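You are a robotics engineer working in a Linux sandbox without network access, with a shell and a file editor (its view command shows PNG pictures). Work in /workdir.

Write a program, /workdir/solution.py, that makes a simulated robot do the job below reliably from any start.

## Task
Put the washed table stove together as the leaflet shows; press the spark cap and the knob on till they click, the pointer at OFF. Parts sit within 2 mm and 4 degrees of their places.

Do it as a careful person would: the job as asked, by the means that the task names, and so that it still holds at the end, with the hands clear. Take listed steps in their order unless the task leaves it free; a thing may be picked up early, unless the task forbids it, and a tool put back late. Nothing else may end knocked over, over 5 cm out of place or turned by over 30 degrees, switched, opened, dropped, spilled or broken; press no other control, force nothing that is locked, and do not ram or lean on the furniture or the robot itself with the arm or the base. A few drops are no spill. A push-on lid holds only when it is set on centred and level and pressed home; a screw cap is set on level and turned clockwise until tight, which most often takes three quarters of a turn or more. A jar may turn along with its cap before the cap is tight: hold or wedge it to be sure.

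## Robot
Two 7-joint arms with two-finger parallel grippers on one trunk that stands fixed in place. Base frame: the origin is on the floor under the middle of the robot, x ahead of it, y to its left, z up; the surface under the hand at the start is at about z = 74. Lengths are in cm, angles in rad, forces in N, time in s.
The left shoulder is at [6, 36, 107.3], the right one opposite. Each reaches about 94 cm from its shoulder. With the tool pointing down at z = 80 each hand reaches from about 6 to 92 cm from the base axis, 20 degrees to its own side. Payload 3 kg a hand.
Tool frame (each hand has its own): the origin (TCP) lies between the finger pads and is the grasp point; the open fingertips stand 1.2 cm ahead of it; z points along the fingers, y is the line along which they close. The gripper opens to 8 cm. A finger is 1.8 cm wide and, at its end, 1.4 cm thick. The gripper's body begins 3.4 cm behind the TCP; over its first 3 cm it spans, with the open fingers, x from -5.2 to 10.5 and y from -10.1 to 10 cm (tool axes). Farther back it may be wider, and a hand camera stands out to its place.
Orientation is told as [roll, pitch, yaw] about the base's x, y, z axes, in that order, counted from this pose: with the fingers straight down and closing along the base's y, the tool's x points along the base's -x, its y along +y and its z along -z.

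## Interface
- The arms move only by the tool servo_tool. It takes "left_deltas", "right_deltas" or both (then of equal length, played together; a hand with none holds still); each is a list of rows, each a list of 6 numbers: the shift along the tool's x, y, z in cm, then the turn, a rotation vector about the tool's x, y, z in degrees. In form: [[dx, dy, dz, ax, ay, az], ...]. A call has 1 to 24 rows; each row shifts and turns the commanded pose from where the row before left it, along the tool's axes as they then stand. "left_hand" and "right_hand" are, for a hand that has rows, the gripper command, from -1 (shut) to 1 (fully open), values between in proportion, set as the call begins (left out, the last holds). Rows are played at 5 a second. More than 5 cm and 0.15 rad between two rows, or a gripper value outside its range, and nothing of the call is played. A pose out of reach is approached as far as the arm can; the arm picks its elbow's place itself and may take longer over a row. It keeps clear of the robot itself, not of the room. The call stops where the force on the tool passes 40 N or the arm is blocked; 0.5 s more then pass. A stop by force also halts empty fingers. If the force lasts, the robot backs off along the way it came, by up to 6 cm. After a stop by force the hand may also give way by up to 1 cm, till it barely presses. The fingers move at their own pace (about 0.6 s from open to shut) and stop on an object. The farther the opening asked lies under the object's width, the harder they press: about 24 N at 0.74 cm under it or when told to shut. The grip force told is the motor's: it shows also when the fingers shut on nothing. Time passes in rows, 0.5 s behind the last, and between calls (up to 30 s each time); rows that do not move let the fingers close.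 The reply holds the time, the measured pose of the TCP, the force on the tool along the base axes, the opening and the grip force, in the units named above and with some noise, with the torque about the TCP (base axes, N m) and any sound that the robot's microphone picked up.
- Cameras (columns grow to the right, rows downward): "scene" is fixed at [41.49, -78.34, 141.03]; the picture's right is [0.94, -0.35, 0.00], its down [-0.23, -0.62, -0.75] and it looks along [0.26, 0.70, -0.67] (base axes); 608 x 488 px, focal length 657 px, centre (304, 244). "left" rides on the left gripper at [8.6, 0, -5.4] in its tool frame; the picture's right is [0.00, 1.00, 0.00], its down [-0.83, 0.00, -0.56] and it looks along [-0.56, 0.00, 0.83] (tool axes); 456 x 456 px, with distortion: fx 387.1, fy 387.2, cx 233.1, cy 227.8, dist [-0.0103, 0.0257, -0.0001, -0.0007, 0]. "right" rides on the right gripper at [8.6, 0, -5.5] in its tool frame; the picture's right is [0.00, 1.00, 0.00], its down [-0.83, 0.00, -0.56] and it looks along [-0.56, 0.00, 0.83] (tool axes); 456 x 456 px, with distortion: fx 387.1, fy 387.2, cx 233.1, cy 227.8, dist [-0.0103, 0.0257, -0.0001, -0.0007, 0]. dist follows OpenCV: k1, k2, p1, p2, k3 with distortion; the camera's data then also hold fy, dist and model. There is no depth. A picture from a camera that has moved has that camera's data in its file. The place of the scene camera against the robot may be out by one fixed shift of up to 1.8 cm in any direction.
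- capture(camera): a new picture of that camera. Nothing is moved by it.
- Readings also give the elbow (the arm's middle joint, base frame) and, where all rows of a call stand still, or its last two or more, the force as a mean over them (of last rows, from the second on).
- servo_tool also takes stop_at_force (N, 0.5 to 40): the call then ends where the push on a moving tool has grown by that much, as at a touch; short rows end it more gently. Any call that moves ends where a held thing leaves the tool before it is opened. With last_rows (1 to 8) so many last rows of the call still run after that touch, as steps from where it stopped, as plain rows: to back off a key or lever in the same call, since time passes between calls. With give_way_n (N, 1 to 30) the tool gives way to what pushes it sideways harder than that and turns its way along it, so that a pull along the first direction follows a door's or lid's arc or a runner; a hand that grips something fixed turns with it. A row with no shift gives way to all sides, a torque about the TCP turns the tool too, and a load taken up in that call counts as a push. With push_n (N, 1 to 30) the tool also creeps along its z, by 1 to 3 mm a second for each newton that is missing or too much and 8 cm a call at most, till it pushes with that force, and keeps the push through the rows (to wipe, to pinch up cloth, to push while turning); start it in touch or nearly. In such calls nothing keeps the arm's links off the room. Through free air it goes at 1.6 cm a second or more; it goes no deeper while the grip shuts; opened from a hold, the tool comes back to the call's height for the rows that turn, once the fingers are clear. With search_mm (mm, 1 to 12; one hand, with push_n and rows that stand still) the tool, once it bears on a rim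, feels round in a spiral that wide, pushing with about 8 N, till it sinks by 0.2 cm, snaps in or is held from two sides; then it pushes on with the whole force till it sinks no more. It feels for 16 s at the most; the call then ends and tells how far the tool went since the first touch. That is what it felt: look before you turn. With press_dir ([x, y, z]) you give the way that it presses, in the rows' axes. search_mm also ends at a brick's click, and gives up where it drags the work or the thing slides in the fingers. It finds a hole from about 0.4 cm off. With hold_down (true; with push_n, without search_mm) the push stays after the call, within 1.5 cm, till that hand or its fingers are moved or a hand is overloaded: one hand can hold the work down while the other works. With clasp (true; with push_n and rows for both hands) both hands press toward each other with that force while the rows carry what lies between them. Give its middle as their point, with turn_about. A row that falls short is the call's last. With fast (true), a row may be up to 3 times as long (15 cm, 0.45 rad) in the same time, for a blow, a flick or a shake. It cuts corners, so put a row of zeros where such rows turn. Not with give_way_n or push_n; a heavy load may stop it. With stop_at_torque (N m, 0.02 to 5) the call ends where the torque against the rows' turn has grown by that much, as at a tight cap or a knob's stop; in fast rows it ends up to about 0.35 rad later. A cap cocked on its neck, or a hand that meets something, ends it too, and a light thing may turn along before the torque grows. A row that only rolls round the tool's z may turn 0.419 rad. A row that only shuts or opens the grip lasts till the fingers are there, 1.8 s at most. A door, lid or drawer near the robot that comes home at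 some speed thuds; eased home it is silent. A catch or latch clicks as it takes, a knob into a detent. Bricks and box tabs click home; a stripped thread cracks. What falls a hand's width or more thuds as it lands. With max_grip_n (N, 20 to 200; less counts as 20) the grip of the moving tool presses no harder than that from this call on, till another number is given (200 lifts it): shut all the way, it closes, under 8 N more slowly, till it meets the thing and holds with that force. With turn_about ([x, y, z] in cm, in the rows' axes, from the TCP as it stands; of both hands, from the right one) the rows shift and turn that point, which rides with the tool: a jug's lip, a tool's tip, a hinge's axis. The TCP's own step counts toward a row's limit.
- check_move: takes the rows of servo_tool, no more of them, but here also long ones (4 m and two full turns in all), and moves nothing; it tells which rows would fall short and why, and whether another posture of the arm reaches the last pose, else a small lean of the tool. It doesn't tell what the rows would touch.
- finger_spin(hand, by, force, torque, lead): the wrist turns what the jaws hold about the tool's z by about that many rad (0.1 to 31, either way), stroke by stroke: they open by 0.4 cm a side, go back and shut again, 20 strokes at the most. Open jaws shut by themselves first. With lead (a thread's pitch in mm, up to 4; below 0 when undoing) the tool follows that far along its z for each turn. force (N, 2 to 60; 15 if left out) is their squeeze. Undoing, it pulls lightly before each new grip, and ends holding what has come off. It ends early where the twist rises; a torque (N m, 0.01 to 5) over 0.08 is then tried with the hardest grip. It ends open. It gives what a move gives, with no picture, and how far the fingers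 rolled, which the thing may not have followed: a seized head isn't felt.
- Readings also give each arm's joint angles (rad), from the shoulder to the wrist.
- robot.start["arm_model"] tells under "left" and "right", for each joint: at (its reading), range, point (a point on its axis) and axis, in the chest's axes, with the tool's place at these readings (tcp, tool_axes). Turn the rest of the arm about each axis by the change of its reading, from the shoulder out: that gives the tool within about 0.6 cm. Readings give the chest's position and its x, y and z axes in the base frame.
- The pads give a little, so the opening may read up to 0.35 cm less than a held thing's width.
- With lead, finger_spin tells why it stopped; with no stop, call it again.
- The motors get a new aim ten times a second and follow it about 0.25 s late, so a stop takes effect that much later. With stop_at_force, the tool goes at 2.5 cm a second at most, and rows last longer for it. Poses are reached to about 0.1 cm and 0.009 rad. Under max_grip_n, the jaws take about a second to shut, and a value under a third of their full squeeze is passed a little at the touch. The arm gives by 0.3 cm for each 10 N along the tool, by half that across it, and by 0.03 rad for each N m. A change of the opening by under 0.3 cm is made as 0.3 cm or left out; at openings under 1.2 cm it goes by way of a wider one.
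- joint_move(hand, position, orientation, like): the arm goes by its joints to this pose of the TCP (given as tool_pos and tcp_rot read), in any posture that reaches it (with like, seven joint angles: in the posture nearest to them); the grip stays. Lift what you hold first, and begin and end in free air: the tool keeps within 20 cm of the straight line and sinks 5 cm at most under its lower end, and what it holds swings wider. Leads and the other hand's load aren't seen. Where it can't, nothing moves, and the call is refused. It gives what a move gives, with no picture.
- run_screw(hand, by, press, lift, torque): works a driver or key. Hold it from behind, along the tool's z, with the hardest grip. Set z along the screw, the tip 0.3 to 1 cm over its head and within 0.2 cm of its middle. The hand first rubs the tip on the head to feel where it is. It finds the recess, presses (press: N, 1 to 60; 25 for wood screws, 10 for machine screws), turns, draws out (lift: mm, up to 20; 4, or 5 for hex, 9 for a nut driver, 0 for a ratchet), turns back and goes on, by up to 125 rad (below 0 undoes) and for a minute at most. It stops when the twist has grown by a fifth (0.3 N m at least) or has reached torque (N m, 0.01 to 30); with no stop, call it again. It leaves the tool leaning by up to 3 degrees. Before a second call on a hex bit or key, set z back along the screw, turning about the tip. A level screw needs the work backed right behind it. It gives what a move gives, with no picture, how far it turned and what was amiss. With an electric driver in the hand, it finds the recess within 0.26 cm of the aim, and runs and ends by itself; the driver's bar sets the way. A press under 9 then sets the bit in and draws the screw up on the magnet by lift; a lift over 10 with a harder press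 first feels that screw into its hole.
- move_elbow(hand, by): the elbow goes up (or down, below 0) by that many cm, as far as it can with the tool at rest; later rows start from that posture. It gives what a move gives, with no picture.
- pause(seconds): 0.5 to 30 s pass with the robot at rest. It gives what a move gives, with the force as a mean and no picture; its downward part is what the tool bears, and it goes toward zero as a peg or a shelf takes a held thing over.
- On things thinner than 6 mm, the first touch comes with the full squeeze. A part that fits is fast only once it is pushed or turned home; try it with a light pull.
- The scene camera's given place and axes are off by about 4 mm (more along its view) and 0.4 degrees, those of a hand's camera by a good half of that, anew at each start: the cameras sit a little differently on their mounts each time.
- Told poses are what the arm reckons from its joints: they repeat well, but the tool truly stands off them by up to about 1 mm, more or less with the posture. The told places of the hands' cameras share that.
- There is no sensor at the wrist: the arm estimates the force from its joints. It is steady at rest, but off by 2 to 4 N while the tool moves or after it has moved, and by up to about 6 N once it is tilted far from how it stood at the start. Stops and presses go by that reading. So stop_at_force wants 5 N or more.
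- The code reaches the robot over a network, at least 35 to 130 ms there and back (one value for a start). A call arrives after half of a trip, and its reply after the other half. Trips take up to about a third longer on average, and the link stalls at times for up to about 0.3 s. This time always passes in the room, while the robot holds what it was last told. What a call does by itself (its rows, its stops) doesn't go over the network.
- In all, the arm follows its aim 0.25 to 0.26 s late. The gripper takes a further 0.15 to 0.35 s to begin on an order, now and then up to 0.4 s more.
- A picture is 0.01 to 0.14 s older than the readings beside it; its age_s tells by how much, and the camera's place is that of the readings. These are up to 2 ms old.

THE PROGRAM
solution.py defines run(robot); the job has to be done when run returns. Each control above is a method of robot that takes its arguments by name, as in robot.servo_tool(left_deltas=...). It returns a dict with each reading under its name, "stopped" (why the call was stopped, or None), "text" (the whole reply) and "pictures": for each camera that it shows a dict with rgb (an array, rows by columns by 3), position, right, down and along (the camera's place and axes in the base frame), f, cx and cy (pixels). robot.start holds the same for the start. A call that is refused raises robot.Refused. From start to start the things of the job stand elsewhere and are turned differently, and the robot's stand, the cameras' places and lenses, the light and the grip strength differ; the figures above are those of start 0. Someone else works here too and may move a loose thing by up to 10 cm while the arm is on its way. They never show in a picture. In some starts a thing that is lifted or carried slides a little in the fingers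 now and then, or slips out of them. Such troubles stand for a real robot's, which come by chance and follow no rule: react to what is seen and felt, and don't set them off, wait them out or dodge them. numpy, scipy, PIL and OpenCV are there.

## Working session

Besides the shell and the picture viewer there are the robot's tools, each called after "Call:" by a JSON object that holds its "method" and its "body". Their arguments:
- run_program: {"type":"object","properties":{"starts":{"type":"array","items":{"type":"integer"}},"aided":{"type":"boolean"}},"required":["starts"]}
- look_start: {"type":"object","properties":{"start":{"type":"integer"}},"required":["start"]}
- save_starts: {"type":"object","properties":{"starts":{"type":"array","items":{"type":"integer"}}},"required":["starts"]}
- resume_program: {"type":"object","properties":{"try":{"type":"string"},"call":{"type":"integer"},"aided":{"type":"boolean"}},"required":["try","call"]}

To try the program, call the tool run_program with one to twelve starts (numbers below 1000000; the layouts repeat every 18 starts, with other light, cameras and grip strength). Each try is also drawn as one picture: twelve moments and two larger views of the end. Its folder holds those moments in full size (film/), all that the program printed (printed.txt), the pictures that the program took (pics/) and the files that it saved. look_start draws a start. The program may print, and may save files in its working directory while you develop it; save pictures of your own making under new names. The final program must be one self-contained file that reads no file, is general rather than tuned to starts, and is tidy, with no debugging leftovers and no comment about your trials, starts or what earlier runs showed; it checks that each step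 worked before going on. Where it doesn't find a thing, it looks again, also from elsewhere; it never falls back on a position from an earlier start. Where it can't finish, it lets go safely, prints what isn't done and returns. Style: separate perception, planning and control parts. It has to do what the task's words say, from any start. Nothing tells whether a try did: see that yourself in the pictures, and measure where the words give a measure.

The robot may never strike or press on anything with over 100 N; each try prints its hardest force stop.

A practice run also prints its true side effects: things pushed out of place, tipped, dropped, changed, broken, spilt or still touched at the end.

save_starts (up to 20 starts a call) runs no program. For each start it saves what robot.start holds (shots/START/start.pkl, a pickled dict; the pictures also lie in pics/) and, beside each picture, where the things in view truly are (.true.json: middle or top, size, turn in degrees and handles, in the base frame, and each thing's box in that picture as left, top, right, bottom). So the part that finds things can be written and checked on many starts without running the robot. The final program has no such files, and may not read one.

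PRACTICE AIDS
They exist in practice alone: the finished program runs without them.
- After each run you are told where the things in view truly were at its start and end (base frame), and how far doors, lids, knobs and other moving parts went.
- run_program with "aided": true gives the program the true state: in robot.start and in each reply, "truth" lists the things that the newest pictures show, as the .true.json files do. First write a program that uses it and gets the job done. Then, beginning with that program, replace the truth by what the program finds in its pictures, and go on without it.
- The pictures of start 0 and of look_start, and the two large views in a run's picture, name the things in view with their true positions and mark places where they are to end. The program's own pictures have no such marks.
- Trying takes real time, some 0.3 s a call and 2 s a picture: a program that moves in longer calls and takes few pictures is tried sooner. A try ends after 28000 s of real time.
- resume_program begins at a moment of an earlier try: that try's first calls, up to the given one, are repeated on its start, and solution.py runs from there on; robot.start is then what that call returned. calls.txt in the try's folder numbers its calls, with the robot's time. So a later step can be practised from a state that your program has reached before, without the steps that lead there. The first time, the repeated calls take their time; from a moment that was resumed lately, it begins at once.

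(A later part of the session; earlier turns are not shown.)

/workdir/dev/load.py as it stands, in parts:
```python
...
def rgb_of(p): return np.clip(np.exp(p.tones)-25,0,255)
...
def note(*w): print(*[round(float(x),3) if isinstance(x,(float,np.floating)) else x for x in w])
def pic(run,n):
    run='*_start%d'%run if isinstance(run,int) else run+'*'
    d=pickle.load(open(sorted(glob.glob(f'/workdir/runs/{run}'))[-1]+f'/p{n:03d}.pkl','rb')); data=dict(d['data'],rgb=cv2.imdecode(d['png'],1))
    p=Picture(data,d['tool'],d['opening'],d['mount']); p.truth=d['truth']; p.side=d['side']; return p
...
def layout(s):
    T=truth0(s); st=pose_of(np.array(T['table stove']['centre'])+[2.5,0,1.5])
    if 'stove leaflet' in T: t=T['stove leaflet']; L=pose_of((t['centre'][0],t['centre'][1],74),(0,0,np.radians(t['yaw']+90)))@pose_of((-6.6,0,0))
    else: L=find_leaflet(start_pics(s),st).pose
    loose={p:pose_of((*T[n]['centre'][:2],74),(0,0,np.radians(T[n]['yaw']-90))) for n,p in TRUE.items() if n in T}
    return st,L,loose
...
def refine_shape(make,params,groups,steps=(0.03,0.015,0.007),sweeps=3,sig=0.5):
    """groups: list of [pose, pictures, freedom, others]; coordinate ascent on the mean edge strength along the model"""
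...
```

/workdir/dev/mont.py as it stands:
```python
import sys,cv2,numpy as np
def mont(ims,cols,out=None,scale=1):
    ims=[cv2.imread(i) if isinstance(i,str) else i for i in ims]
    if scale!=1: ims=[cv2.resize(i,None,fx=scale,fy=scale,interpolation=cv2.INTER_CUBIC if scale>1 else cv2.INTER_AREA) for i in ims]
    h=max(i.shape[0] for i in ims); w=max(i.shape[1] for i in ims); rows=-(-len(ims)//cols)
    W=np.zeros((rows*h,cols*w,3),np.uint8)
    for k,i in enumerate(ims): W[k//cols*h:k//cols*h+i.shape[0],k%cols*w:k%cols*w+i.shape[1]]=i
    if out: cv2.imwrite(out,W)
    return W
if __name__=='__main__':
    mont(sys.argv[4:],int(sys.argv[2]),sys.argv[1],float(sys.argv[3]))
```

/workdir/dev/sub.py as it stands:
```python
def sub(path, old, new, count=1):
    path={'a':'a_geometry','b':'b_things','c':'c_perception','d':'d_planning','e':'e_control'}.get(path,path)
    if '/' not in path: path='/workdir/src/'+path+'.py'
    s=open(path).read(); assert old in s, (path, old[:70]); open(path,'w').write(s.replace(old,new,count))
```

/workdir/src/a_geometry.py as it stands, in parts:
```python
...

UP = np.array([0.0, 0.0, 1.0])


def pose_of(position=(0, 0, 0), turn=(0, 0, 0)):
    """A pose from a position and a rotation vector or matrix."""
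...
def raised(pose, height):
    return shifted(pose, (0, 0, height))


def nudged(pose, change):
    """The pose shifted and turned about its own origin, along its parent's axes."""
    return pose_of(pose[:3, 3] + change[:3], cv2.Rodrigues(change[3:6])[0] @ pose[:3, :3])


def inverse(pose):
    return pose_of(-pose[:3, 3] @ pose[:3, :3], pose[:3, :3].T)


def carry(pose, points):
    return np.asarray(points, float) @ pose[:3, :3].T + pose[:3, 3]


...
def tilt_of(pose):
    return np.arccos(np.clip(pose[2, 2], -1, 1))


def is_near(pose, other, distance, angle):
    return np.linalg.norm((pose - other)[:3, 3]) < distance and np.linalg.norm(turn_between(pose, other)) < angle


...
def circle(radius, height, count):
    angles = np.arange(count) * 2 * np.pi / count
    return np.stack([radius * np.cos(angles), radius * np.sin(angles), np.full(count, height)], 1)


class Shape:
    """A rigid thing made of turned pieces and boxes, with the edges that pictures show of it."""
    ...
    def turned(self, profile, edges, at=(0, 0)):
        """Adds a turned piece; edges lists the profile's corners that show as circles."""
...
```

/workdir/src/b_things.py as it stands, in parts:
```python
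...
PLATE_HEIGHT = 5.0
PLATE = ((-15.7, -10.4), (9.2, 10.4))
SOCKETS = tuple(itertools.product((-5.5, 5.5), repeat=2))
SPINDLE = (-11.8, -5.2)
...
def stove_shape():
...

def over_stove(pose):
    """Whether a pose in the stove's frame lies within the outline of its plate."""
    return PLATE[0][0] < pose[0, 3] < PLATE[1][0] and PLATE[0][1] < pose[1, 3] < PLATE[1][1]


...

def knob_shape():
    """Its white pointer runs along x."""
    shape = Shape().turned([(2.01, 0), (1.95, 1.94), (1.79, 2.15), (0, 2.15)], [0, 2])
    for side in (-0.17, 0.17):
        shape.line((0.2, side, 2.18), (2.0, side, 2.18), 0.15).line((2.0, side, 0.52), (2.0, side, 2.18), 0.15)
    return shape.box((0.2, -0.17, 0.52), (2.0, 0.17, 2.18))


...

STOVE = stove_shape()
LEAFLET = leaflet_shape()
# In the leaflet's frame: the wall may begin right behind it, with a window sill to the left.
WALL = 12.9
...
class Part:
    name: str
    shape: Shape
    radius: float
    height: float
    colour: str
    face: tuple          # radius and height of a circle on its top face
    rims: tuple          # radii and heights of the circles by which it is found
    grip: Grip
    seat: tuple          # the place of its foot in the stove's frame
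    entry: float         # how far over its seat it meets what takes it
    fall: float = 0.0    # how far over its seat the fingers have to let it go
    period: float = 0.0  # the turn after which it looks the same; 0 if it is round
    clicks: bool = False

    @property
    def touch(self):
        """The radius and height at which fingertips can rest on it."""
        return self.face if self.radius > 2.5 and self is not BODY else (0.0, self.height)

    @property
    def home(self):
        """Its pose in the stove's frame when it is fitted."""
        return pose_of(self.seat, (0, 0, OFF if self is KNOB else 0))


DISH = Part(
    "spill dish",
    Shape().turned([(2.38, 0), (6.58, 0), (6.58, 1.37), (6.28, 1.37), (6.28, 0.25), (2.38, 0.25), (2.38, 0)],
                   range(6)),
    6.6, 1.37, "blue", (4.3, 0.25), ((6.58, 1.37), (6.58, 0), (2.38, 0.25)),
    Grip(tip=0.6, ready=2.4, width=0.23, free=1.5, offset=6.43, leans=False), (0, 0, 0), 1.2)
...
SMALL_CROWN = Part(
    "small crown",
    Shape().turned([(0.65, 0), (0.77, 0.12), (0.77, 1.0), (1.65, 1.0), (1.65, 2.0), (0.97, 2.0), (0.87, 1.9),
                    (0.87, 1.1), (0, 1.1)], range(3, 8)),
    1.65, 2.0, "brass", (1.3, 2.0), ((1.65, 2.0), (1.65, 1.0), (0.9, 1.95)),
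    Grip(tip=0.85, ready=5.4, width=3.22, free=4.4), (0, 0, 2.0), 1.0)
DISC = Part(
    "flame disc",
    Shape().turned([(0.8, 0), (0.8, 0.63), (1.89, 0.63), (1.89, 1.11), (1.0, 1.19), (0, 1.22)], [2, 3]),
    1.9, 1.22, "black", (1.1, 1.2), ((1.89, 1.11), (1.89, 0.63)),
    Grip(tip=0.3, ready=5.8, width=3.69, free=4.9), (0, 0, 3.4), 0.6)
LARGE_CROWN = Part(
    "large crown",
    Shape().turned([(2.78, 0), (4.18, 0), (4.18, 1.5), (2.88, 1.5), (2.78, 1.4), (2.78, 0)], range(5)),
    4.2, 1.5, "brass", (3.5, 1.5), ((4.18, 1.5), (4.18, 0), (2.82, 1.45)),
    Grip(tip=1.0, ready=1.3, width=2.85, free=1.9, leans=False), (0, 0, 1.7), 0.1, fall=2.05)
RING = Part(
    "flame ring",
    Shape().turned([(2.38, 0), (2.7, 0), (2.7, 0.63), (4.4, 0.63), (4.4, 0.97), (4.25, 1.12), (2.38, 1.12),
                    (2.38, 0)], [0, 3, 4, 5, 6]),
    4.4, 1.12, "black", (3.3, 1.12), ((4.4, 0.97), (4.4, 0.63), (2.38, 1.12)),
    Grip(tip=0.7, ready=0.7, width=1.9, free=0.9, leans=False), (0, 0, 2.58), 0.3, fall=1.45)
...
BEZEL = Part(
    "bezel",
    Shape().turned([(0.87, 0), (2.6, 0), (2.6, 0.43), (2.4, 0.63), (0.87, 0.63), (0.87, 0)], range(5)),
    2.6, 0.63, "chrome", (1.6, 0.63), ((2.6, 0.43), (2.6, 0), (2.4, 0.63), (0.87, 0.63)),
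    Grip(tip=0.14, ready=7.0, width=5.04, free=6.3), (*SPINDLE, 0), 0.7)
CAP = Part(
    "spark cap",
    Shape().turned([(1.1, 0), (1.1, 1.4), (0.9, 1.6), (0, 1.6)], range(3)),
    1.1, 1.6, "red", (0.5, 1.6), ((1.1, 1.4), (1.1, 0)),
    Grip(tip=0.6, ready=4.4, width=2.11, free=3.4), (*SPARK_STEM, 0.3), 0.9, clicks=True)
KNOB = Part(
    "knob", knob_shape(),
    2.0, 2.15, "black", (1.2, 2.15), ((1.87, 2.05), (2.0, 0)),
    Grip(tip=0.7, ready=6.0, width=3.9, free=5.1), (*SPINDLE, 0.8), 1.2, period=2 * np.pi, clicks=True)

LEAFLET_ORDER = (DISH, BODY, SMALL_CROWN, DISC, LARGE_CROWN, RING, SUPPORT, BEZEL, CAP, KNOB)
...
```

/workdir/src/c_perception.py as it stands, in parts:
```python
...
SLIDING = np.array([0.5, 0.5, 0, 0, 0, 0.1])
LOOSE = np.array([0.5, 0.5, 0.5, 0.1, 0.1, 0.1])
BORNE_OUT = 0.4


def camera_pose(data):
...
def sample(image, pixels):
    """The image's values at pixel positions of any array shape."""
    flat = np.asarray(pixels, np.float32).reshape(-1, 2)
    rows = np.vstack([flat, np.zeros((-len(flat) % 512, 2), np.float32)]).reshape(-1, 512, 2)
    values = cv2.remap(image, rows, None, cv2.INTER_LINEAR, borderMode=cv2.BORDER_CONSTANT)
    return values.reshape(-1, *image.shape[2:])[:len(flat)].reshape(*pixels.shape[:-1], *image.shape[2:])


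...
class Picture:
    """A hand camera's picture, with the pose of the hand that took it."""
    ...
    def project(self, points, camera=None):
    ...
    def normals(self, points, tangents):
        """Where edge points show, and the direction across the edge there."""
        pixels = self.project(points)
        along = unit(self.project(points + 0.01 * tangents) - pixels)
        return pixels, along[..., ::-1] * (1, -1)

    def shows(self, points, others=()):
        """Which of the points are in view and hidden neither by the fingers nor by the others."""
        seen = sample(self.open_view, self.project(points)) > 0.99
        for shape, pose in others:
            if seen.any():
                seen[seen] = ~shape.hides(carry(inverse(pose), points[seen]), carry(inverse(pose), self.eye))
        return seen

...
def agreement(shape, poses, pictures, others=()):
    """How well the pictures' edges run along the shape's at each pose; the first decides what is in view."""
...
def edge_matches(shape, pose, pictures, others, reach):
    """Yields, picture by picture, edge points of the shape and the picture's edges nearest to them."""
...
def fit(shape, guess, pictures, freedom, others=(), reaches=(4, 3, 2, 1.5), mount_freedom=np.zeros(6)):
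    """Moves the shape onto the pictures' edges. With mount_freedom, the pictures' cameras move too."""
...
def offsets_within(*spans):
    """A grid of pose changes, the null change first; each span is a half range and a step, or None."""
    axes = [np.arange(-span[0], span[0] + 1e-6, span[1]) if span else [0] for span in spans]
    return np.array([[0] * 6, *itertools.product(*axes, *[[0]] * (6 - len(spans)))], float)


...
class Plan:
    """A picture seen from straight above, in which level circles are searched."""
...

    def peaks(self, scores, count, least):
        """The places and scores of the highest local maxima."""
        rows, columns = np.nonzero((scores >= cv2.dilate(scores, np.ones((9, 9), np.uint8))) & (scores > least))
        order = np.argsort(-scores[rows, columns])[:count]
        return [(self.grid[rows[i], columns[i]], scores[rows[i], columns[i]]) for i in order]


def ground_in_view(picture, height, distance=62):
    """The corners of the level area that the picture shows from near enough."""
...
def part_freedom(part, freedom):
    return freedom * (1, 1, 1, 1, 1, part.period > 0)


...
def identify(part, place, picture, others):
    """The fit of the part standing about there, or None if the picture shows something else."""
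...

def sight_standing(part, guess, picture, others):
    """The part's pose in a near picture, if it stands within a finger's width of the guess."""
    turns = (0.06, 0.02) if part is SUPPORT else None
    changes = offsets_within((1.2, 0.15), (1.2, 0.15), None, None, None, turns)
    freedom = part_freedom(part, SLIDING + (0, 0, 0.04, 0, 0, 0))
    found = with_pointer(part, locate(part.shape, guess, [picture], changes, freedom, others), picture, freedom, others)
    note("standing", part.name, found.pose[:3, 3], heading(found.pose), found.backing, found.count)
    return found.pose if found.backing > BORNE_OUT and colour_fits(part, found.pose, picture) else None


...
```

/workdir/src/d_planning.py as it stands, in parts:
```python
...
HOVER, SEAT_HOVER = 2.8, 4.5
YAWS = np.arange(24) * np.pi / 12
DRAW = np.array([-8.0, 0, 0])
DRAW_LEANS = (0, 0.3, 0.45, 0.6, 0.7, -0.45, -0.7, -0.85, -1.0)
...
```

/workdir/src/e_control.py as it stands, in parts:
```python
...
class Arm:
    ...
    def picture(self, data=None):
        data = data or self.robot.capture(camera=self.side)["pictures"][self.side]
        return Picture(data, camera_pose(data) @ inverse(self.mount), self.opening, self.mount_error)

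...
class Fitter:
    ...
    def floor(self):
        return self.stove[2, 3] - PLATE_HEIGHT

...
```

View /workdir/dev/m1.png

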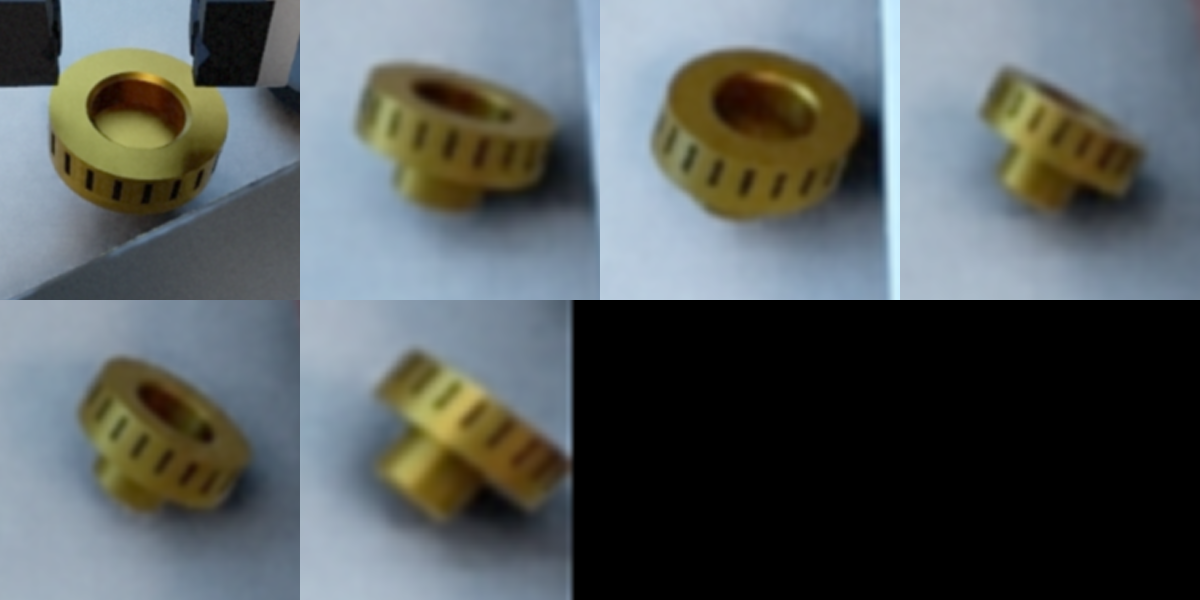

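```bash
cd /workdir/dev && cat >> load.py <<'E'
import re,os
def sightings(part,kind,runs='02*'):
    """(picture told in the frame of the pose, pose, others) from the notes of earlier runs"""
    out=[]
    for d in sorted(glob.glob(f'/workdir/runs/{runs}')):
        if not os.path.exists(d+'/notes.txt'): continue
        for l in open(d+'/notes.txt'):
            m=re.match(r'\[.* p(\d+)\] (\w+) (.*?) \[(.*)',l)
            if m and m.group(2)==kind and m.group(3)==part.name:
                v=[float(x) for x in re.findall(r'-?\d+\.\d*(?:e-?\d+)?',m.group(4))]; p=pic(os.path.basename(d),int(m.group(1)))
                if kind=='standing' and v[4]>0.35: out.append((p,pose_of(v[:3],(0,0,v[3]))))
    return out
def crop(p,shape,pose,size=300,dots=True,zoom=1.25,gamma=0.6):
    pts=carry(pose,shape.points); px=p.project(pts); lo,hi=px.min(0),px.max(0); c=(lo+hi)/2; s=size/((hi-lo).max()*zoom)
    M=np.array([[-s,0,size/2+s*c[0]],[0,-s,size/2+s*c[1]]]); im=cv2.warpAffine((255*(rgb_of(p)/255.)**gamma).astype(np.uint8)[:,:,::-1].copy(),M,(size,size),flags=cv2.INTER_CUBIC)
    if dots:
        for _,pts,px,n,off,cl in edge_matches(shape,pose,[p],(),3):
            for u,o,k in zip(px,off,cl): cv2.circle(im,tuple(np.round((M[:,:2]@u+M[:,2])*16).astype(int)),14,(0,255,0) if abs(o)<1 and k>0.2 else (255,0,255),-1,cv2.LINE_AA,4)
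    return im
E
cat > v6.py <<'E'
from load import *
ims=[]
for part in (CAP,SMALL_CROWN,BEZEL):
    S=sightings(part,'standing')
    for p,pose in S[1:3]: ims+=[crop(p,part.shape,pose,330,False),crop(p,part.shape,pose,330)]
mont(ims,4,'m1.png')
E
python3 v6.py
```

```text
(no output)
```

View /workdir/dev/m1.png

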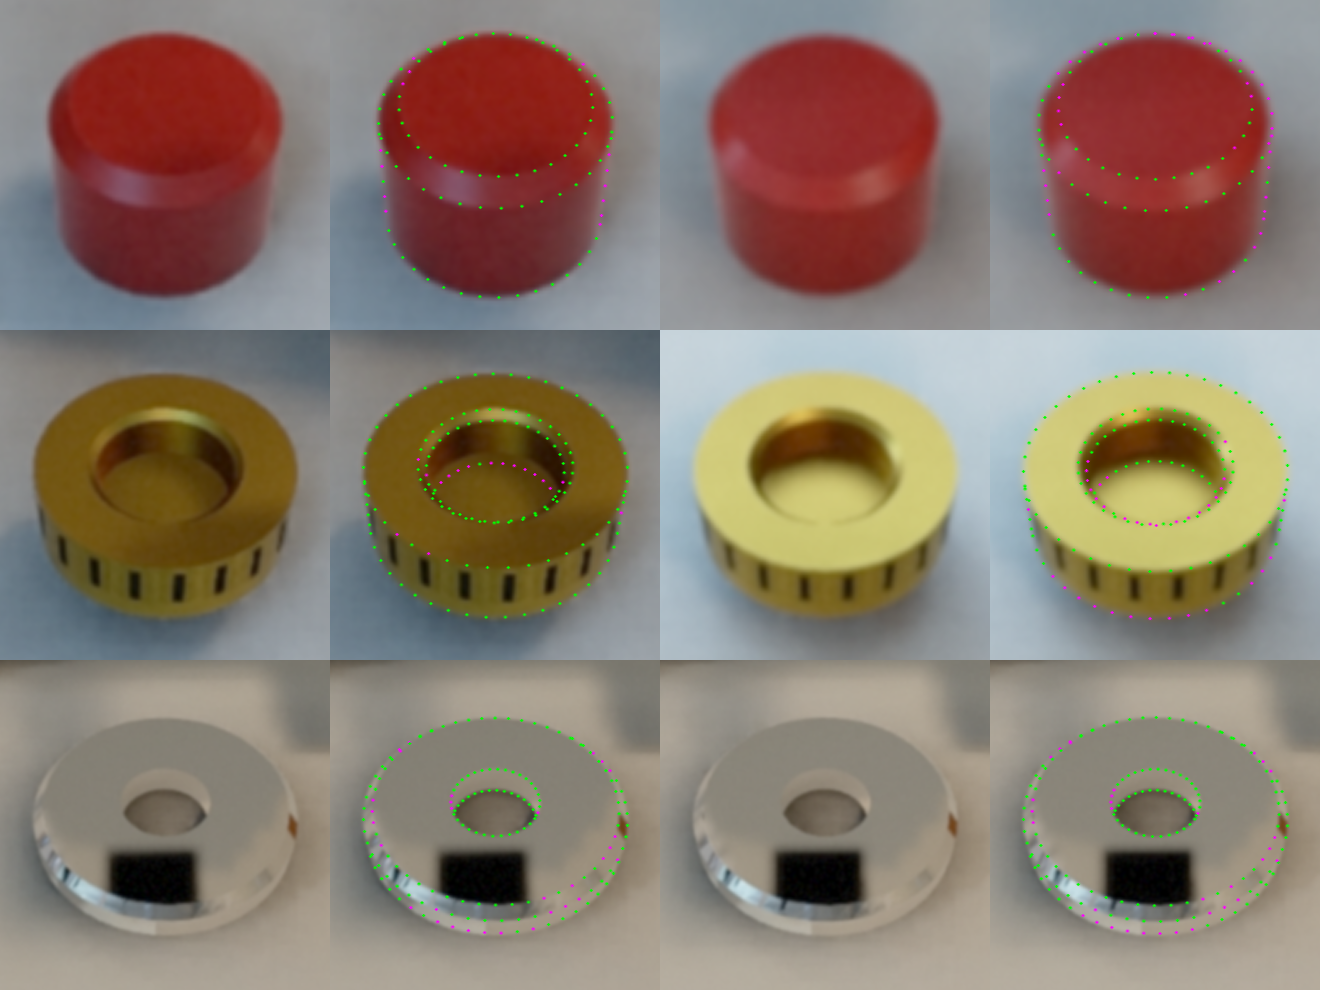

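```bash
cd /workdir/dev && cat > v7.py <<'E'
from load import *
POW=[0]
def nearest_edges(self, pixels, normals, reach):
    steps = np.arange(-reach - 1, reach + 1.01, 0.5)
    along = normals[:, ::-1] * (1, -1)
    if POW[0] not in getattr(self,'TT',{}):
        raw=self.raw+25
        self.TT={POW[0]:cv2.GaussianBlur(np.log(raw) if POW[0]==0 else raw**POW[0],(0,0),0.7)}
    T=self.TT[POW[0]]
    profile = sum(sample(T, (pixels + aside * along)[:, None] + steps[:, None] * normals[:, None]) for aside in (-1, 0, 1)) / 3
    if POW[0]: profile=profile/(profile.mean(1,keepdims=True)+1e-3)/POW[0]
    slope = np.linalg.norm(profile[:, 2:] - profile[:, :-2], axis=-1)
    before, middle, after, steps = slope[:, :-2], slope[:, 1:-1], slope[:, 2:], steps[2:-2]
    merit = (middle >= before) * (middle > after) * np.sqrt(middle) * np.exp(-1.4 * (steps / reach) ** 2)
    best = np.arange(len(pixels)), merit.argmax(1)
    bend = np.minimum(before[best] - 2 * middle[best] + after[best], -1e-6)
    offsets = steps[best[1]] + np.clip(0.25 * (before[best] - after[best]) / bend, -0.25, 0.25)
    return offsets, np.clip((middle[best] - 0.025) / 0.075, 0, 1) * (merit[best] > 0)
Picture.nearest_edges=nearest_edges
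_i=Picture.__init__
def init(self,data,*a): _i(self,data,*a); self.raw=data['rgb'].astype(np.float32)
Picture.__init__=init
if __name__=='__main__':
  for part in LEAFLET_ORDER:
    S=sightings(part,'standing'); line=f'{part.name:12s} n={len(S):2d}'
    for POW[0] in (0,0.5,1,2.2):
        r=[]
        for p,pose in S:
            f=fit(part.shape,pose,[p],part_freedom(part,SLIDING+(0,0,0.5,0,0,0)),(),(3,2,1.5,1.5)); g=fit(part.shape,raised(pose,74.02-pose[2,3]),[p],part_freedom(part,SLIDING),(),(3,2,1.5))
            r.append((f.pose[2,3]-74.02,f.backing,g.backing))
        r=np.array(r); line+=f' | z {r[:,0].mean():+.2f}±{r[:,0].std():.2f} b {r[:,1].mean():.2f} {r[:,2].mean():.2f} min {r[:,2].min():.2f}'
    print(line)
E
python3 v7.py
```

```text
spill dish   n=10 | z +0.02±0.06 b 0.86 0.79 min 0.66 | z +0.02±0.06 b 0.87 0.79 min 0.65 | z +0.03±0.06 b 0.88 0.79 min 0.64 | z +0.04±0.06 b 0.89 0.78 min 0.61
burner body  n=11 | z +0.03±0.05 b 0.84 0.79 min 0.65 | z +0.03±0.05 b 0.84 0.79 min 0.66 | z +0.03±0.05 b 0.84 0.79 min 0.66 | z +0.03±0.05 b 0.83 0.79 min 0.65
small crown  n=10 | z -0.06±0.05 b 0.79 0.77 min 0.61 | z -0.03±0.05 b 0.80 0.79 min 0.69 | z -0.00±0.04 b 0.80 0.79 min 0.73 | z +0.04±0.03 b 0.79 0.78 min 0.73
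flame disc   n=11 | z -0.02±0.04 b 0.92 0.91 min 0.83 | z +0.01±0.04 b 0.93 0.92 min 0.88 | z +0.03±0.03 b 0.93 0.92 min 0.87 | z +0.07±0.03 b 0.92 0.86 min 0.72
large crown  n= 9 | z +0.00±0.04 b 0.78 0.75 min 0.69 | z +0.01±0.04 b 0.79 0.75 min 0.68 | z +0.02±0.04 b 0.79 0.75 min 0.65 | z +0.03±0.04 b 0.77 0.71 min 0.59
flame ring   n=10 | z -0.03±0.04 b 0.77 0.71 min 0.39 | z -0.03±0.03 b 0.77 0.72 min 0.46 | z -0.02±0.03 b 0.78 0.73 min 0.52 | z -0.01±0.03 b 0.76 0.73 min 0.60
pan support  n= 9 | z +0.02±0.05 b 0.71 0.64 min 0.38 | z +0.02±0.05 b 0.73 0.65 min 0.37 | z +0.03±0.05 b 0.73 0.64 min 0.36 | z +0.03±0.04 b 0.71 0.63 min 0.36
bezel        n=10 | z +0.08±0.06 b 0.71 0.61 min 0.48 | z +0.08±0.06 b 0.72 0.61 min 0.48 | z +0.08±0.06 b 0.72 0.61 min 0.48 | z +0.08±0.06 b 0.72 0.61 min 0.48
spark cap    n= 9 | z -0.13±0.07 b 0.77 0.70 min 0.54 | z -0.10±0.06 b 0.78 0.74 min 0.61 | z -0.06±0.05 b 0.78 0.76 min 0.69 | z +0.01±0.04 b 0.77 0.77 min 0.71
knob         n= 9 | z +0.03±0.07 b 0.79 0.74 min 0.59 | z +0.04±0.07 b 0.81 0.76 min 0.59 | z +0.06±0.07 b 0.81 0.76 min 0.59 | z +0.08±0.07 b 0.80 0.73 min 0.59
```

```bash
cd /workdir/dev && cat > p4.py <<'E'
from sub import sub
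sub('c','''        self.tones = cv2.GaussianBlur(np.log(data["rgb"].astype(np.float32) + 25), (0, 0), 0.7)
''','''        levels = data["rgb"].astype(np.float32) + 25
        self.tones, self.light = (cv2.GaussianBlur(image, (0, 0), 0.7) for image in (np.log(levels), levels ** 1.5))
''')
sub('c','''        profile = sum(sample(self.tones, (pixels + aside * along)[:, None] + steps[:, None] * normals[:, None])
                      for aside in (-1, 0, 1)) / 3
''','''        profile = sum(sample(self.light, (pixels + aside * along)[:, None] + steps[:, None] * normals[:, None])
                      for aside in (-1, 0, 1))
        profile /= 1.5 * profile.mean(1, keepdims=True) + 1
''')
E
python3 p4.py; cat > v8.py <<'E'
from load import *
def groups(part):
    G=[]
    for p,pose in sightings(part,'standing'):
        G.append([pose,[p],part_freedom(part,SLIDING+(0,0,0.012,0,0,0)),()])
    return G
M={'cap':(CAP,lambda q:Shape().turned([(q['r0'],0),(q['r1'],q['h1']),(q['r2'],q['h2']),(0,q['h2'])],range(3)),dict(r0=1.1,r1=1.1,h1=1.4,r2=.9,h2=1.6)),
'sc':(SMALL_CROWN,lambda q:Shape().turned([(0.65,0),(0.77,0.12),(0.77,q['h0']),(q['r0'],q['h0']),(q['r1'],q['h']),(q['r2'],q['h']),(q['r3'],q['h3']),(q['r3'],q['h4']),(0,q['h4'])],range(3,8)),dict(h0=1.,r0=1.65,r1=1.65,h=2.,r2=.97,r3=.87,h3=1.9,h4=1.2)),
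'ring':(RING,lambda q:Shape().turned([(q['ri'],0),(2.7,0),(2.7,q['h0']),(q['r'],q['h0']),(q['r'],q['h1']),(q['r2'],q['h']),(q['rj'],q['h2']),(q['ri'],0)],[0,3,4,5,6]),dict(ri=2.38,rj=2.38,h0=.63,r=4.4,h1=.97,r2=4.25,h=1.12,h2=1.12)),
'bezel':(BEZEL,lambda q:Shape().turned([(q['ri'],0),(q['r0'],0),(q['r'],q['h1']),(q['r2'],q['h']),(q['rj'],q['h']),(q['ri'],0)],range(5)),dict(ri=.87,rj=.87,r0=2.6,r=2.6,h1=.43,r2=2.4,h=.63)),
'disc':(DISC,lambda q:Shape().turned([(0.8,0),(0.8,q['h0']),(q['r'],q['h0']),(q['r1'],q['h1']),(1.0,1.19),(0,1.22)],[2,3]),dict(h0=.63,r=1.89,r1=1.89,h1=1.11)),
'lc':(LARGE_CROWN,lambda q:Shape().turned([(q['ri'],0),(q['r0'],0),(q['r'],q['h']),(q['r2'],q['h']),(q['ri'],q['h2']),(q['ri'],0)],range(5)),dict(ri=2.78,r0=4.18,r=4.18,h=1.5,r2=2.88,h2=1.4))}
for k in sys.argv[1:]:
    part,make,q=M[k]; G=groups(part); print(k,len(G),end=' '); refine_shape(make,q,G,(0.03,0.015),3)
E
(python3 v8.py cap sc ring > /tmp/a.txt & python3 v8.py bezel disc lc > /tmp/b.txt; wait); cat /tmp/a.txt /tmp/b.txt
cat > v6.py <<'E'
from load import *
ims=[]
for part in (RING,DISC,KNOB):
    S=sightings(part,'standing')
    for p,pose in (S[4],S[6]): ims+=[crop(p,part.shape,pose,330,False,1.1,0.5),crop(p,part.shape,pose,330,True,1.1,0.5)]
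mont(ims,4,'m1.png')
E
python3 v6.py
```

```text
cap 9 {'r0': 1.1, 'r1': 1.1, 'h1': 1.4, 'r2': 0.9, 'h2': 1.6} 0.723
sc 10 {'h0': 0.985, 'r0': 1.65, 'r1': 1.65, 'h': 2.0, 'r2': 0.985, 'r3': 0.87, 'h3': 1.915, 'h4': 1.305} 0.786
ring 10 {'ri': 2.38, 'rj': 2.35, 'h0': 0.63, 'r': 4.4, 'h1': 0.97, 'r2': 4.25, 'h': 1.135, 'h2': 1.12} 0.757
bezel 10 {'ri': 0.9, 'rj': 0.87, 'r0': 2.63, 'r': 2.6, 'h1': 0.43, 'r2': 2.4, 'h': 0.63} 0.7
disc 11 {'h0': 0.615, 'r': 1.89, 'r1': 1.89, 'h1': 1.125} 0.865
lc 9 {'ri': 2.765, 'r0': 4.18, 'r': 4.18, 'h': 1.5, 'r2': 2.865, 'h2': 1.4} 0.729
```

View /workdir/dev/m1.png

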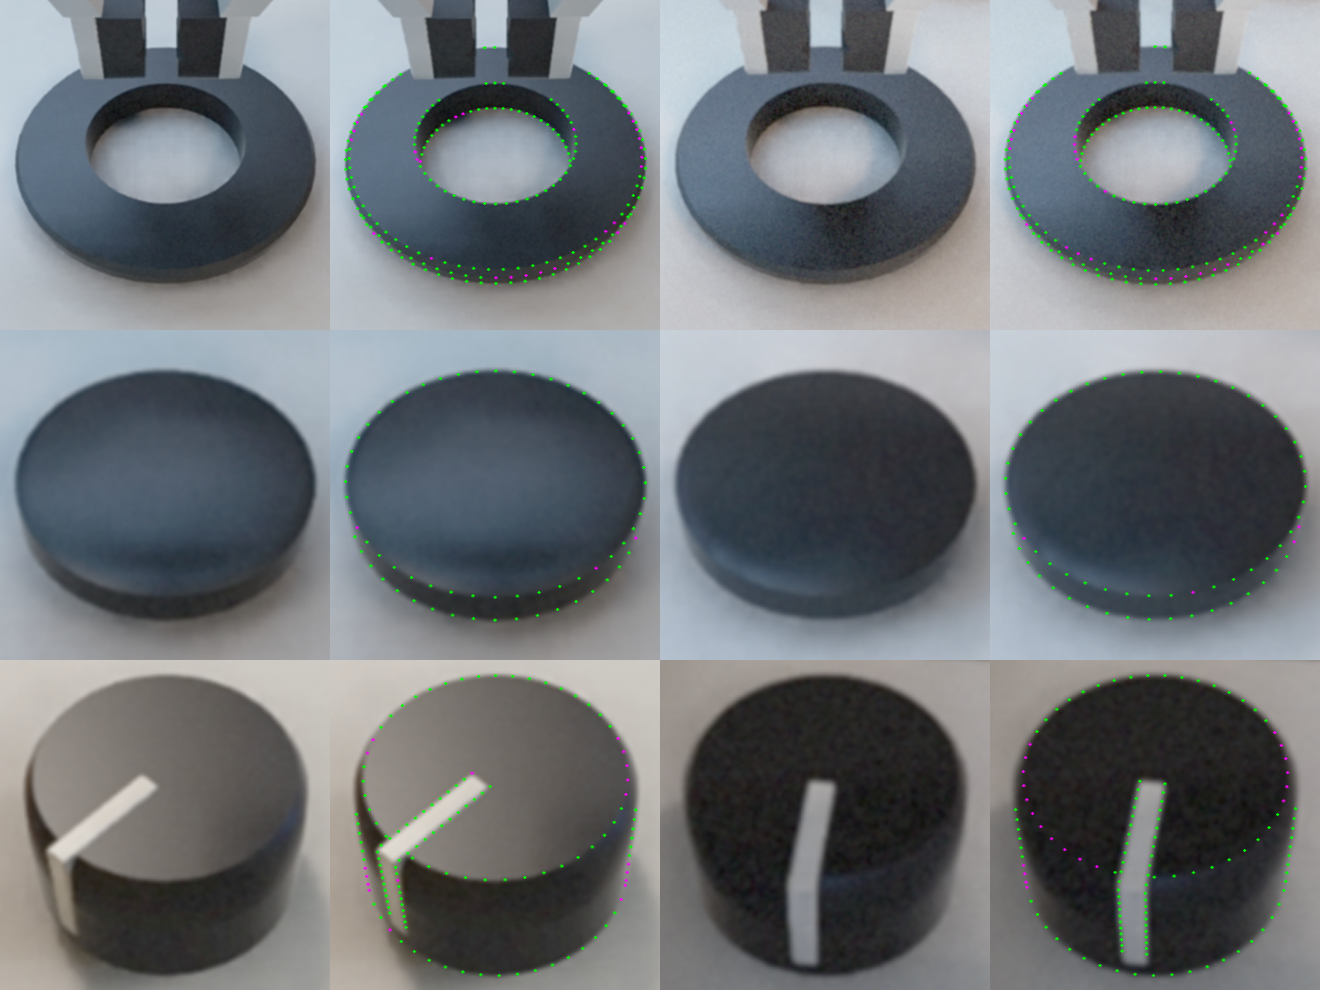

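```bash
cd /workdir/dev && cat >> v8.py <<'E'
if len(sys.argv)==1:
    make=lambda q:Shape().turned([(q['ri'],0),(2.7,0),(2.7,q['h0']),(q['r'],q['h0']),(q['r1'],q['h1']),(q['rj'],q['h2']),(q['ri'],0)],[0,3,4,5])
    refine_shape(make,dict(ri=2.38,rj=2.38,h0=.6,r=4.4,r1=4.4,h1=1.0,h2=1.15),groups(RING),(0.03,0.015),4)
    make=lambda q:Shape().turned([(q['ri'],0),(q['r0'],0),(q['r'],q['h1']),(q['r2'],q['h']),(q['rj'],q['h2']),(q['ri'],0)],range(5))
    refine_shape(make,dict(ri=.88,rj=.88,r0=2.6,r=2.6,h1=.3,r2=2.3,h=.6,h2=.6),groups(BEZEL),(0.03,0.015),4)
E
python3 v8.py; grep -h "held flame ring" ../runs/020*/notes.txt | cut -c1-150 | head -8; grep -h "held bezel" ../runs/020*/notes.txt | cut -c1-150 | head -8
```

```text
{'ri': 2.38, 'rj': 2.365, 'h0': 0.615, 'r': 4.4, 'r1': 4.4, 'h1': 0.97, 'h2': 1.12} 0.81
{'ri': 0.88, 'rj': 0.88, 'r0': 2.63, 'r': 2.57, 'h1': 0.36, 'r2': 2.39, 'h': 0.63, 'h2': 0.63} 0.665
[329s c174 p40] held flame ring [0.001 0.074 1.9  ] [-0.    -0.001  0.   ] 0.928 144 slid [0.    0.074 1.899] [-0.    -0.001  0.   ] 0.931
[334s c176 p41] held flame ring [0.    0.072 1.899] [ 0. -0.  0.] 0.893 144 slid [0.    0.072 1.899] [-0. -0. -0.] 0.892
[368s c178 p40] held flame ring [-0.014  0.044  1.932] [-0.001 -0.001  0.   ] 0.909 149 slid [-0.012  0.045  1.93 ] [-0.001 -0.001 -0.   ] 0.911
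[372s c180 p41] held flame ring [-0.008  0.045  1.929] [0.    0.001 0.   ] 0.873 149 slid [-0.008  0.045  1.928] [ 0.     0.001 -0.   ] 0.865
[328s c173 p38] held flame ring [ 0.021 -0.019  1.864] [-0.    -0.003 -0.   ] 0.839 152 slid [ 0.022 -0.02   1.862] [-0.    -0.002 -0.   ] 0.838
[333s c175 p39] held flame ring [ 0.034 -0.021  1.852] [-0.001  0.002  0.   ] 0.776 152 slid [ 0.037 -0.022  1.851] [-0.001  0.002 -0.   ] 0.776
[321s c170 p38] held flame ring [0.028 0.048 1.851] [-0.004  0.     0.   ] 0.882 143 slid [0.029 0.048 1.848] [-0.004 -0.     0.   ] 0.888
[326s c172 p39] held flame ring [0.031 0.048 1.843] [-0.    -0.001 -0.   ] 0.825 143 slid [0.031 0.048 1.843] [-0.    -0.001  0.   ] 0.822
[410s c215 p48] held bezel [-0.036 -0.047  1.285] [ 0.001 -0.003  0.   ] 0.758 127 slid [ 0.029 -0.05   1.234] [0.    0.006 0.   ] 0.773
[415s c217 p49] held bezel [-0.024 -0.051  1.275] [0.003 0.001 0.   ] 0.745 127 slid [-0.007 -0.051  1.262] [ 0.003  0.003 -0.   ] 0.747
[493s c249 p50] held bezel [-0.016 -0.021  1.293] [ 0.    -0.002 -0.   ] 0.669 126 slid [ 0.048 -0.021  1.244] [0.001 0.007 0.   ] 0.72
[522s c265 p54] held bezel [ 0.024 -0.03   1.299] [-0.001 -0.003 -0.   ] 0.66 125 slid [ 0.113 -0.027  1.231] [-0.     0.008 -0.   ] 0.694
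[527s c267 p55] held bezel [ 0.056 -0.026  1.27 ] [ 0.005 -0.001 -0.   ] 0.73 125 slid [ 0.088 -0.026  1.245] [ 0.004  0.003 -0.   ] 0.735
[430s c234 p47] held bezel [-0.044  0.007  1.299] [-0.001 -0.002  0.   ] 0.7 127 slid [-0.03   0.007  1.289] [-0.001 -0.001  0.   ] 0.7
[434s c236 p48] held bezel [-0.033  0.012  1.286] [ 0.002 -0.001  0.   ] 0.738 127 slid [-0.017  0.012  1.274] [0.001 0.001 0.   ] 0.738
[400s c211 p46] held bezel [ 0.055 -0.026  1.305] [ 0.002  0.004 -0.   ] 0.643 127 slid [ 0.087 -0.027  1.279] [ 0.002  0.008 -0.   ] 0.649
```

```bash
cd /workdir/dev && cat > p5.py <<'E'
from sub import sub
# ---- things
sub('b','''def knob_shape():
    """Its white pointer runs along x."""
    shape = Shape().turned([(2.01, 0), (1.95, 1.94), (1.79, 2.15), (0, 2.15)], [0, 2])
''','''def bare_knob_shape():
    return Shape().turned([(0, 1.2), (0.36, 1.2), (0.36, 0), (2.01, 0), (1.95, 1.94), (1.79, 2.15), (0, 2.15)], [2, 3, 5])


def knob_shape():
    """Its white pointer runs along x."""
    shape = bare_knob_shape()
''')
sub('b','STOVE = stove_shape()\n','STOVE = stove_shape()\nBARE_KNOB = bare_knob_shape()\n')
sub('b','''    clicks: bool = False

''','''    clicks: bool = False
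    tilts: tuple = ()    # the tilts at which it can come to lie after a fall

    def shape_at(self, pose):
        """Its shape as far as it is known in that pose: a tipped knob's pointer may lie anywhere."""
        return BARE_KNOB if self is KNOB and is_tipped(pose) else self.shape

    def lowest(self, pose):
        """The height of its lowest point in that pose."""
        radii, heights = self.shape.bands[:, 2:].reshape(-1, 2).T
        return pose[2, 3] + (heights * pose[2, 2] - radii * np.sin(tilt_of(pose))).min()

    def lying(self, tilt):
        """Its pose when it lies at that tilt with its middle over the origin."""
        pose = pose_of(turn=(0, tilt, 0)) @ pose_of((0, 0, -self.height / 2))
        return raised(pose, -self.lowest(pose))

''')
sub('a','''def is_near(''','''def is_tipped(pose):
    return tilt_of(pose) > 0.5


def is_near(''')
sub('b','''    Shape().turned([(0.65, 0), (0.77, 0.12), (0.77, 1.0), (1.65, 1.0), (1.65, 2.0), (0.97, 2.0), (0.87, 1.9),
                    (0.87, 1.1), (0, 1.1)], range(3, 8)),''','''    Shape().turned([(0, 0), (0.65, 0), (0.77, 0.12), (0.77, 1.0), (1.65, 1.0), (1.65, 2.0), (0.98, 2.0), (0.87, 1.9),
                    (0.87, 1.3), (0, 1.3)], [1, 3, 4, 5, 6, 7, 8]),''')
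sub('b','(0, 0, 2.0), 1.0)','(0, 0, 2.0), 1.0, tilts=(np.pi / 4, np.pi / 2, np.pi))')
sub('b','Shape().turned([(0.8, 0), (0.8, 0.63), (1.89, 0.63), (1.89, 1.11), (1.0, 1.19), (0, 1.22)], [2, 3])','Shape().turned([(0, 0), (0.8, 0), (0.8, 0.62), (1.89, 0.62), (1.89, 1.12), (1.0, 1.19), (0, 1.22)], [1, 2, 3, 4])')
sub('b','(0, 0, 3.4), 0.6)','(0, 0, 3.4), 0.6, tilts=(np.pi,))')
sub('b','''    Shape().turned([(2.38, 0), (2.7, 0), (2.7, 0.63), (4.4, 0.63), (4.4, 0.97), (4.25, 1.12), (2.38, 1.12),
                    (2.38, 0)], [0, 3, 4, 5, 6]),''','''    Shape().turned([(2.38, 0), (2.7, 0), (2.7, 0.62), (4.4, 0.62), (4.4, 0.97), (2.37, 1.12), (2.38, 0)], [0, 3, 4, 5]),''')
sub('b','4.4, 1.12, "black", (3.3, 1.12)','4.4, 1.12, "black", (3.3, 1.1)')
sub('b','[(0.87, 0), (2.6, 0), (2.6, 0.43), (2.4, 0.63), (0.87, 0.63), (0.87, 0)]','[(0.88, 0), (2.62, 0), (2.6, 0.43), (2.4, 0.63), (0.88, 0.63), (0.88, 0)]')
sub('b','Shape().turned([(1.1, 0), (1.1, 1.4), (0.9, 1.6), (0, 1.6)], range(3))','Shape().turned([(0, 0.9), (0.48, 0.9), (0.48, 0), (1.1, 0), (1.1, 1.4), (0.9, 1.6), (0, 1.6)], range(2, 6))')
sub('b','0.9, clicks=True)','0.9, clicks=True,\n    tilts=(np.pi / 2, np.pi))')
sub('b','period=2 * np.pi, clicks=True)','period=2 * np.pi, clicks=True,\n    tilts=(np.pi / 2, np.pi))')
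sub('b','''def over_stove(pose):
    """Whether a pose in the stove's frame lies within the outline of its plate."""
    return PLATE[0][0] < pose[0, 3] < PLATE[1][0] and PLATE[0][1] < pose[1, 3] < PLATE[1][1]
''','''def lies_in(area, place):
    return bool(np.all((area[0] < place[:2]) & (place[:2] < area[1])))
''')
sub('b','''PLATE = ((-15.7, -10.4), (9.2, 10.4))
''','''PLATE = np.array([(-15.7, -10.4), (9.2, 10.4)])
WORKTOP = np.array([(-24, -44), (30, 44)])
''')
# ---- perception
sub('c','''    def peaks(self''','''    def blob_scores(self, hue, radius, height):
        """For each cell, how much more of the hue lies within the radius than around it."""
        pixels = self.picture.project(np.dstack([self.grid, np.full(self.grid.shape[:2], height)]))
        seen, amount = sample(self.picture.open_view, pixels), sample(self.picture.tones @ np.float32(hue), pixels)
        inner, outer = (cv2.GaussianBlur(amount * seen, (0, 0), size) / (cv2.GaussianBlur(seen, (0, 0), size) + 1e-3)
                        for size in np.array([0.55, 1.1]) * radius / self.CELL)
        return (inner - outer) * seen

    def peaks(self''')
sub('c','''def sight_standing(part, guess, picture, others):
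    """The part's pose in a near picture, if it stands within a finger's width of the guess."""
''','''def fit_fallen(part, place, picture, others):
    """The best fit among all the ways in which the part can lie about that place on the floor."""
    changes, fits = offsets_within((0.75, 0.15), (0.75, 0.15)), []
    for tilt in (0, *part.tilts):
        lying, level = part.lying(tilt), tilt in (0, np.pi)
        shape, starts = part.shape_at(lying), []
        for turn in YAWS[:1 if level else None]:
            poses = [nudged(pose_of(place, (0, 0, turn)) @ lying, change) for change in changes]
            scores = agreement(shape, poses, [picture], others)
            starts.append((scores.max(), poses[scores.argmax()]))
        for _, start in sorted(starts, key=lambda start: -start[0])[:3]:
            found = fit(shape, start, [picture], SLIDING * (1, 1, 1, 1, 1, 0 if level else 3), others)
            fits.append(found if tilt else identify(part, found.pose[:3, 3], picture, others))
    note("fallen", part.name, [(round(tilt_of(f.pose), 1), round(f.backing, 2), f.count) for f in fits if f])
    return max(filter(None, fits), key=lambda found: found.backing)


def find_fallen(part, picture, floor, others, is_free):
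    """The pose of a part that may have tipped over, found by its colour at a free place; or None."""
    plan = Plan(picture, *ground_in_view(picture, floor))
    middle = (part.radius + part.height / 2) / 2
    peaks = plan.peaks(plan.blob_scores(HUES[part.colour], part.radius, floor + middle), 30, 0.08)
    places = [np.array([*place, floor]) for place, _ in peaks]
    places = [place for place in places if is_free(place) and picture.shows(place[None] + middle * UP, others)[0]]
    fits = [fit_fallen(part, place, picture, others) for place in places[:3]]
    found = max(fits, key=lambda found: found.backing, default=None)
    return found.pose if found and found.backing > 0.5 else None


def sight_standing(part, guess, picture, others):
    """The part's pose in a near picture, if it stands within a finger's width of the guess."""
''')
sub('c','BORNE_OUT = 0.4\n','BORNE_OUT = 0.4\nHUES = {"red": (1, -1, 0), "brass": (0.3, 0.7, -1), "black": (-1 / 3, -1 / 3, -1 / 3)}\n')
sub('d','YAWS = np.arange(24) * np.pi / 12\n','')
sub('a','UP = np.array([0.0, 0.0, 1.0])\n','UP = np.array([0.0, 0.0, 1.0])\nYAWS = np.arange(24) * np.pi / 12\n')
E
python3 p5.py; cat > v9.py <<'E'
from load import *
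for n in (30,32,36,37,39):
    p=pic('020_start48',n); t=time.time()
    st,L,loose=layout(12); oth=[(STOVE,st),(LEAFLET,L)]
    r=find_fallen(SMALL_CROWN,p,74,oth,lambda pl:not lies_in(PLATE,carry(inverse(st),pl)) and lies_in(WORKTOP,carry(inverse(st),pl)))
    print(n,None if r is None else (carry(r,(0,0,1)),np.degrees(tilt_of(r)),np.degrees(np.arctan2(r[1,2],r[0,2]))),time.time()-t)
E
python3 v9.py | sed 's/np.float64//g'
```

```text
fallen small crown [((0.0), (0.37), 150), ((0.8), (0.7), 143), ((0.8), (0.71), 143), ((0.8), (0.31), 142), ((1.6), (0.21), 151), ((1.6), (0.29), 149), ((1.6), (0.22), 157), ((3.1), (0.29), 128)]
fallen small crown [((0.8), (0.29), 158), ((0.8), (0.27), 158), ((0.8), (0.3), 157), ((1.6), (0.32), 152), ((1.6), (0.34), 152), ((1.6), (0.28), 151), ((3.1), (0.31), 129)]
30 (array([55.36, 24.83, 75.17]), (45.0), (-47.62754058375048)) 0.693073034286499
fallen small crown [((0.0), (0.3), 158), ((0.8), (0.77), 154), ((0.8), (0.77), 154), ((0.8), (0.76), 154), ((1.6), (0.33), 132), ((1.6), (0.25), 144), ((1.6), (0.37), 122), ((3.1), (0.31), 128)]
32 (array([55.3 , 24.83, 75.17]), (45.0), (-47.37943024861179)) 0.37778663635253906
fallen small crown [((0.8), (0.65), 142), ((0.8), (0.24), 158), ((0.8), (0.26), 142), ((1.6), (0.28), 155), ((1.6), (0.29), 158), ((1.6), (0.31), 156), ((3.1), (0.29), 129)]
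fallen small crown [((0.8), (0.31), 159), ((0.8), (0.34), 158), ((0.8), (0.32), 158), ((1.6), (0.4), 151), ((1.6), (0.39), 152), ((1.6), (0.34), 151), ((3.1), (0.33), 128)]
36 (array([55.3 , 24.77, 75.17]), (45.0), (-47.24004116305421)) 0.7066214084625244
fallen small crown [((0.8), (0.72), 145), ((0.8), (0.72), 145), ((0.8), (0.36), 158), ((1.6), (0.46), 122), ((1.6), (0.29), 150), ((1.6), (0.25), 148), ((3.1), (0.33), 128)]
fallen small crown [((0.8), (0.21), 128), ((0.8), (0.28), 90), ((0.8), (0.3), 89), ((1.6), (0.22), 86), ((1.6), (0.3), 83), ((1.6), (0.26), 77), ((3.1), (0.3), 70)]
37 (array([55.31, 24.78, 75.17]), (45.0), (-47.129710854523225)) 0.6816534996032715
fallen small crown [((0.0), (0.27), 136), ((0.8), (0.73), 110), ((0.8), (0.35), 111), ((0.8), (0.36), 101), ((1.6), (0.3), 138), ((1.6), (0.29), 114), ((1.6), (0.31), 154), ((3.1), (0.24), 103)]
fallen small crown [((0.8), (0.21), 118), ((0.8), (0.2), 122), ((0.8), (0.24), 123), ((1.6), (0.17), 152), ((1.6), (0.16), 111), ((1.6), (0.16), 150), ((3.1), (0.21), 123)]
fallen small crown [((0.8), (0.45), 133), ((0.8), (0.36), 140), ((0.8), (0.19), 123), ((1.6), (0.21), 145), ((1.6), (0.19), 156), ((1.6), (0.22), 156), ((3.1), (0.18), 123)]
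39 (array([55.31, 24.79, 75.17]), (45.0), (-48.814246274374995)) 0.9564509391784668
```

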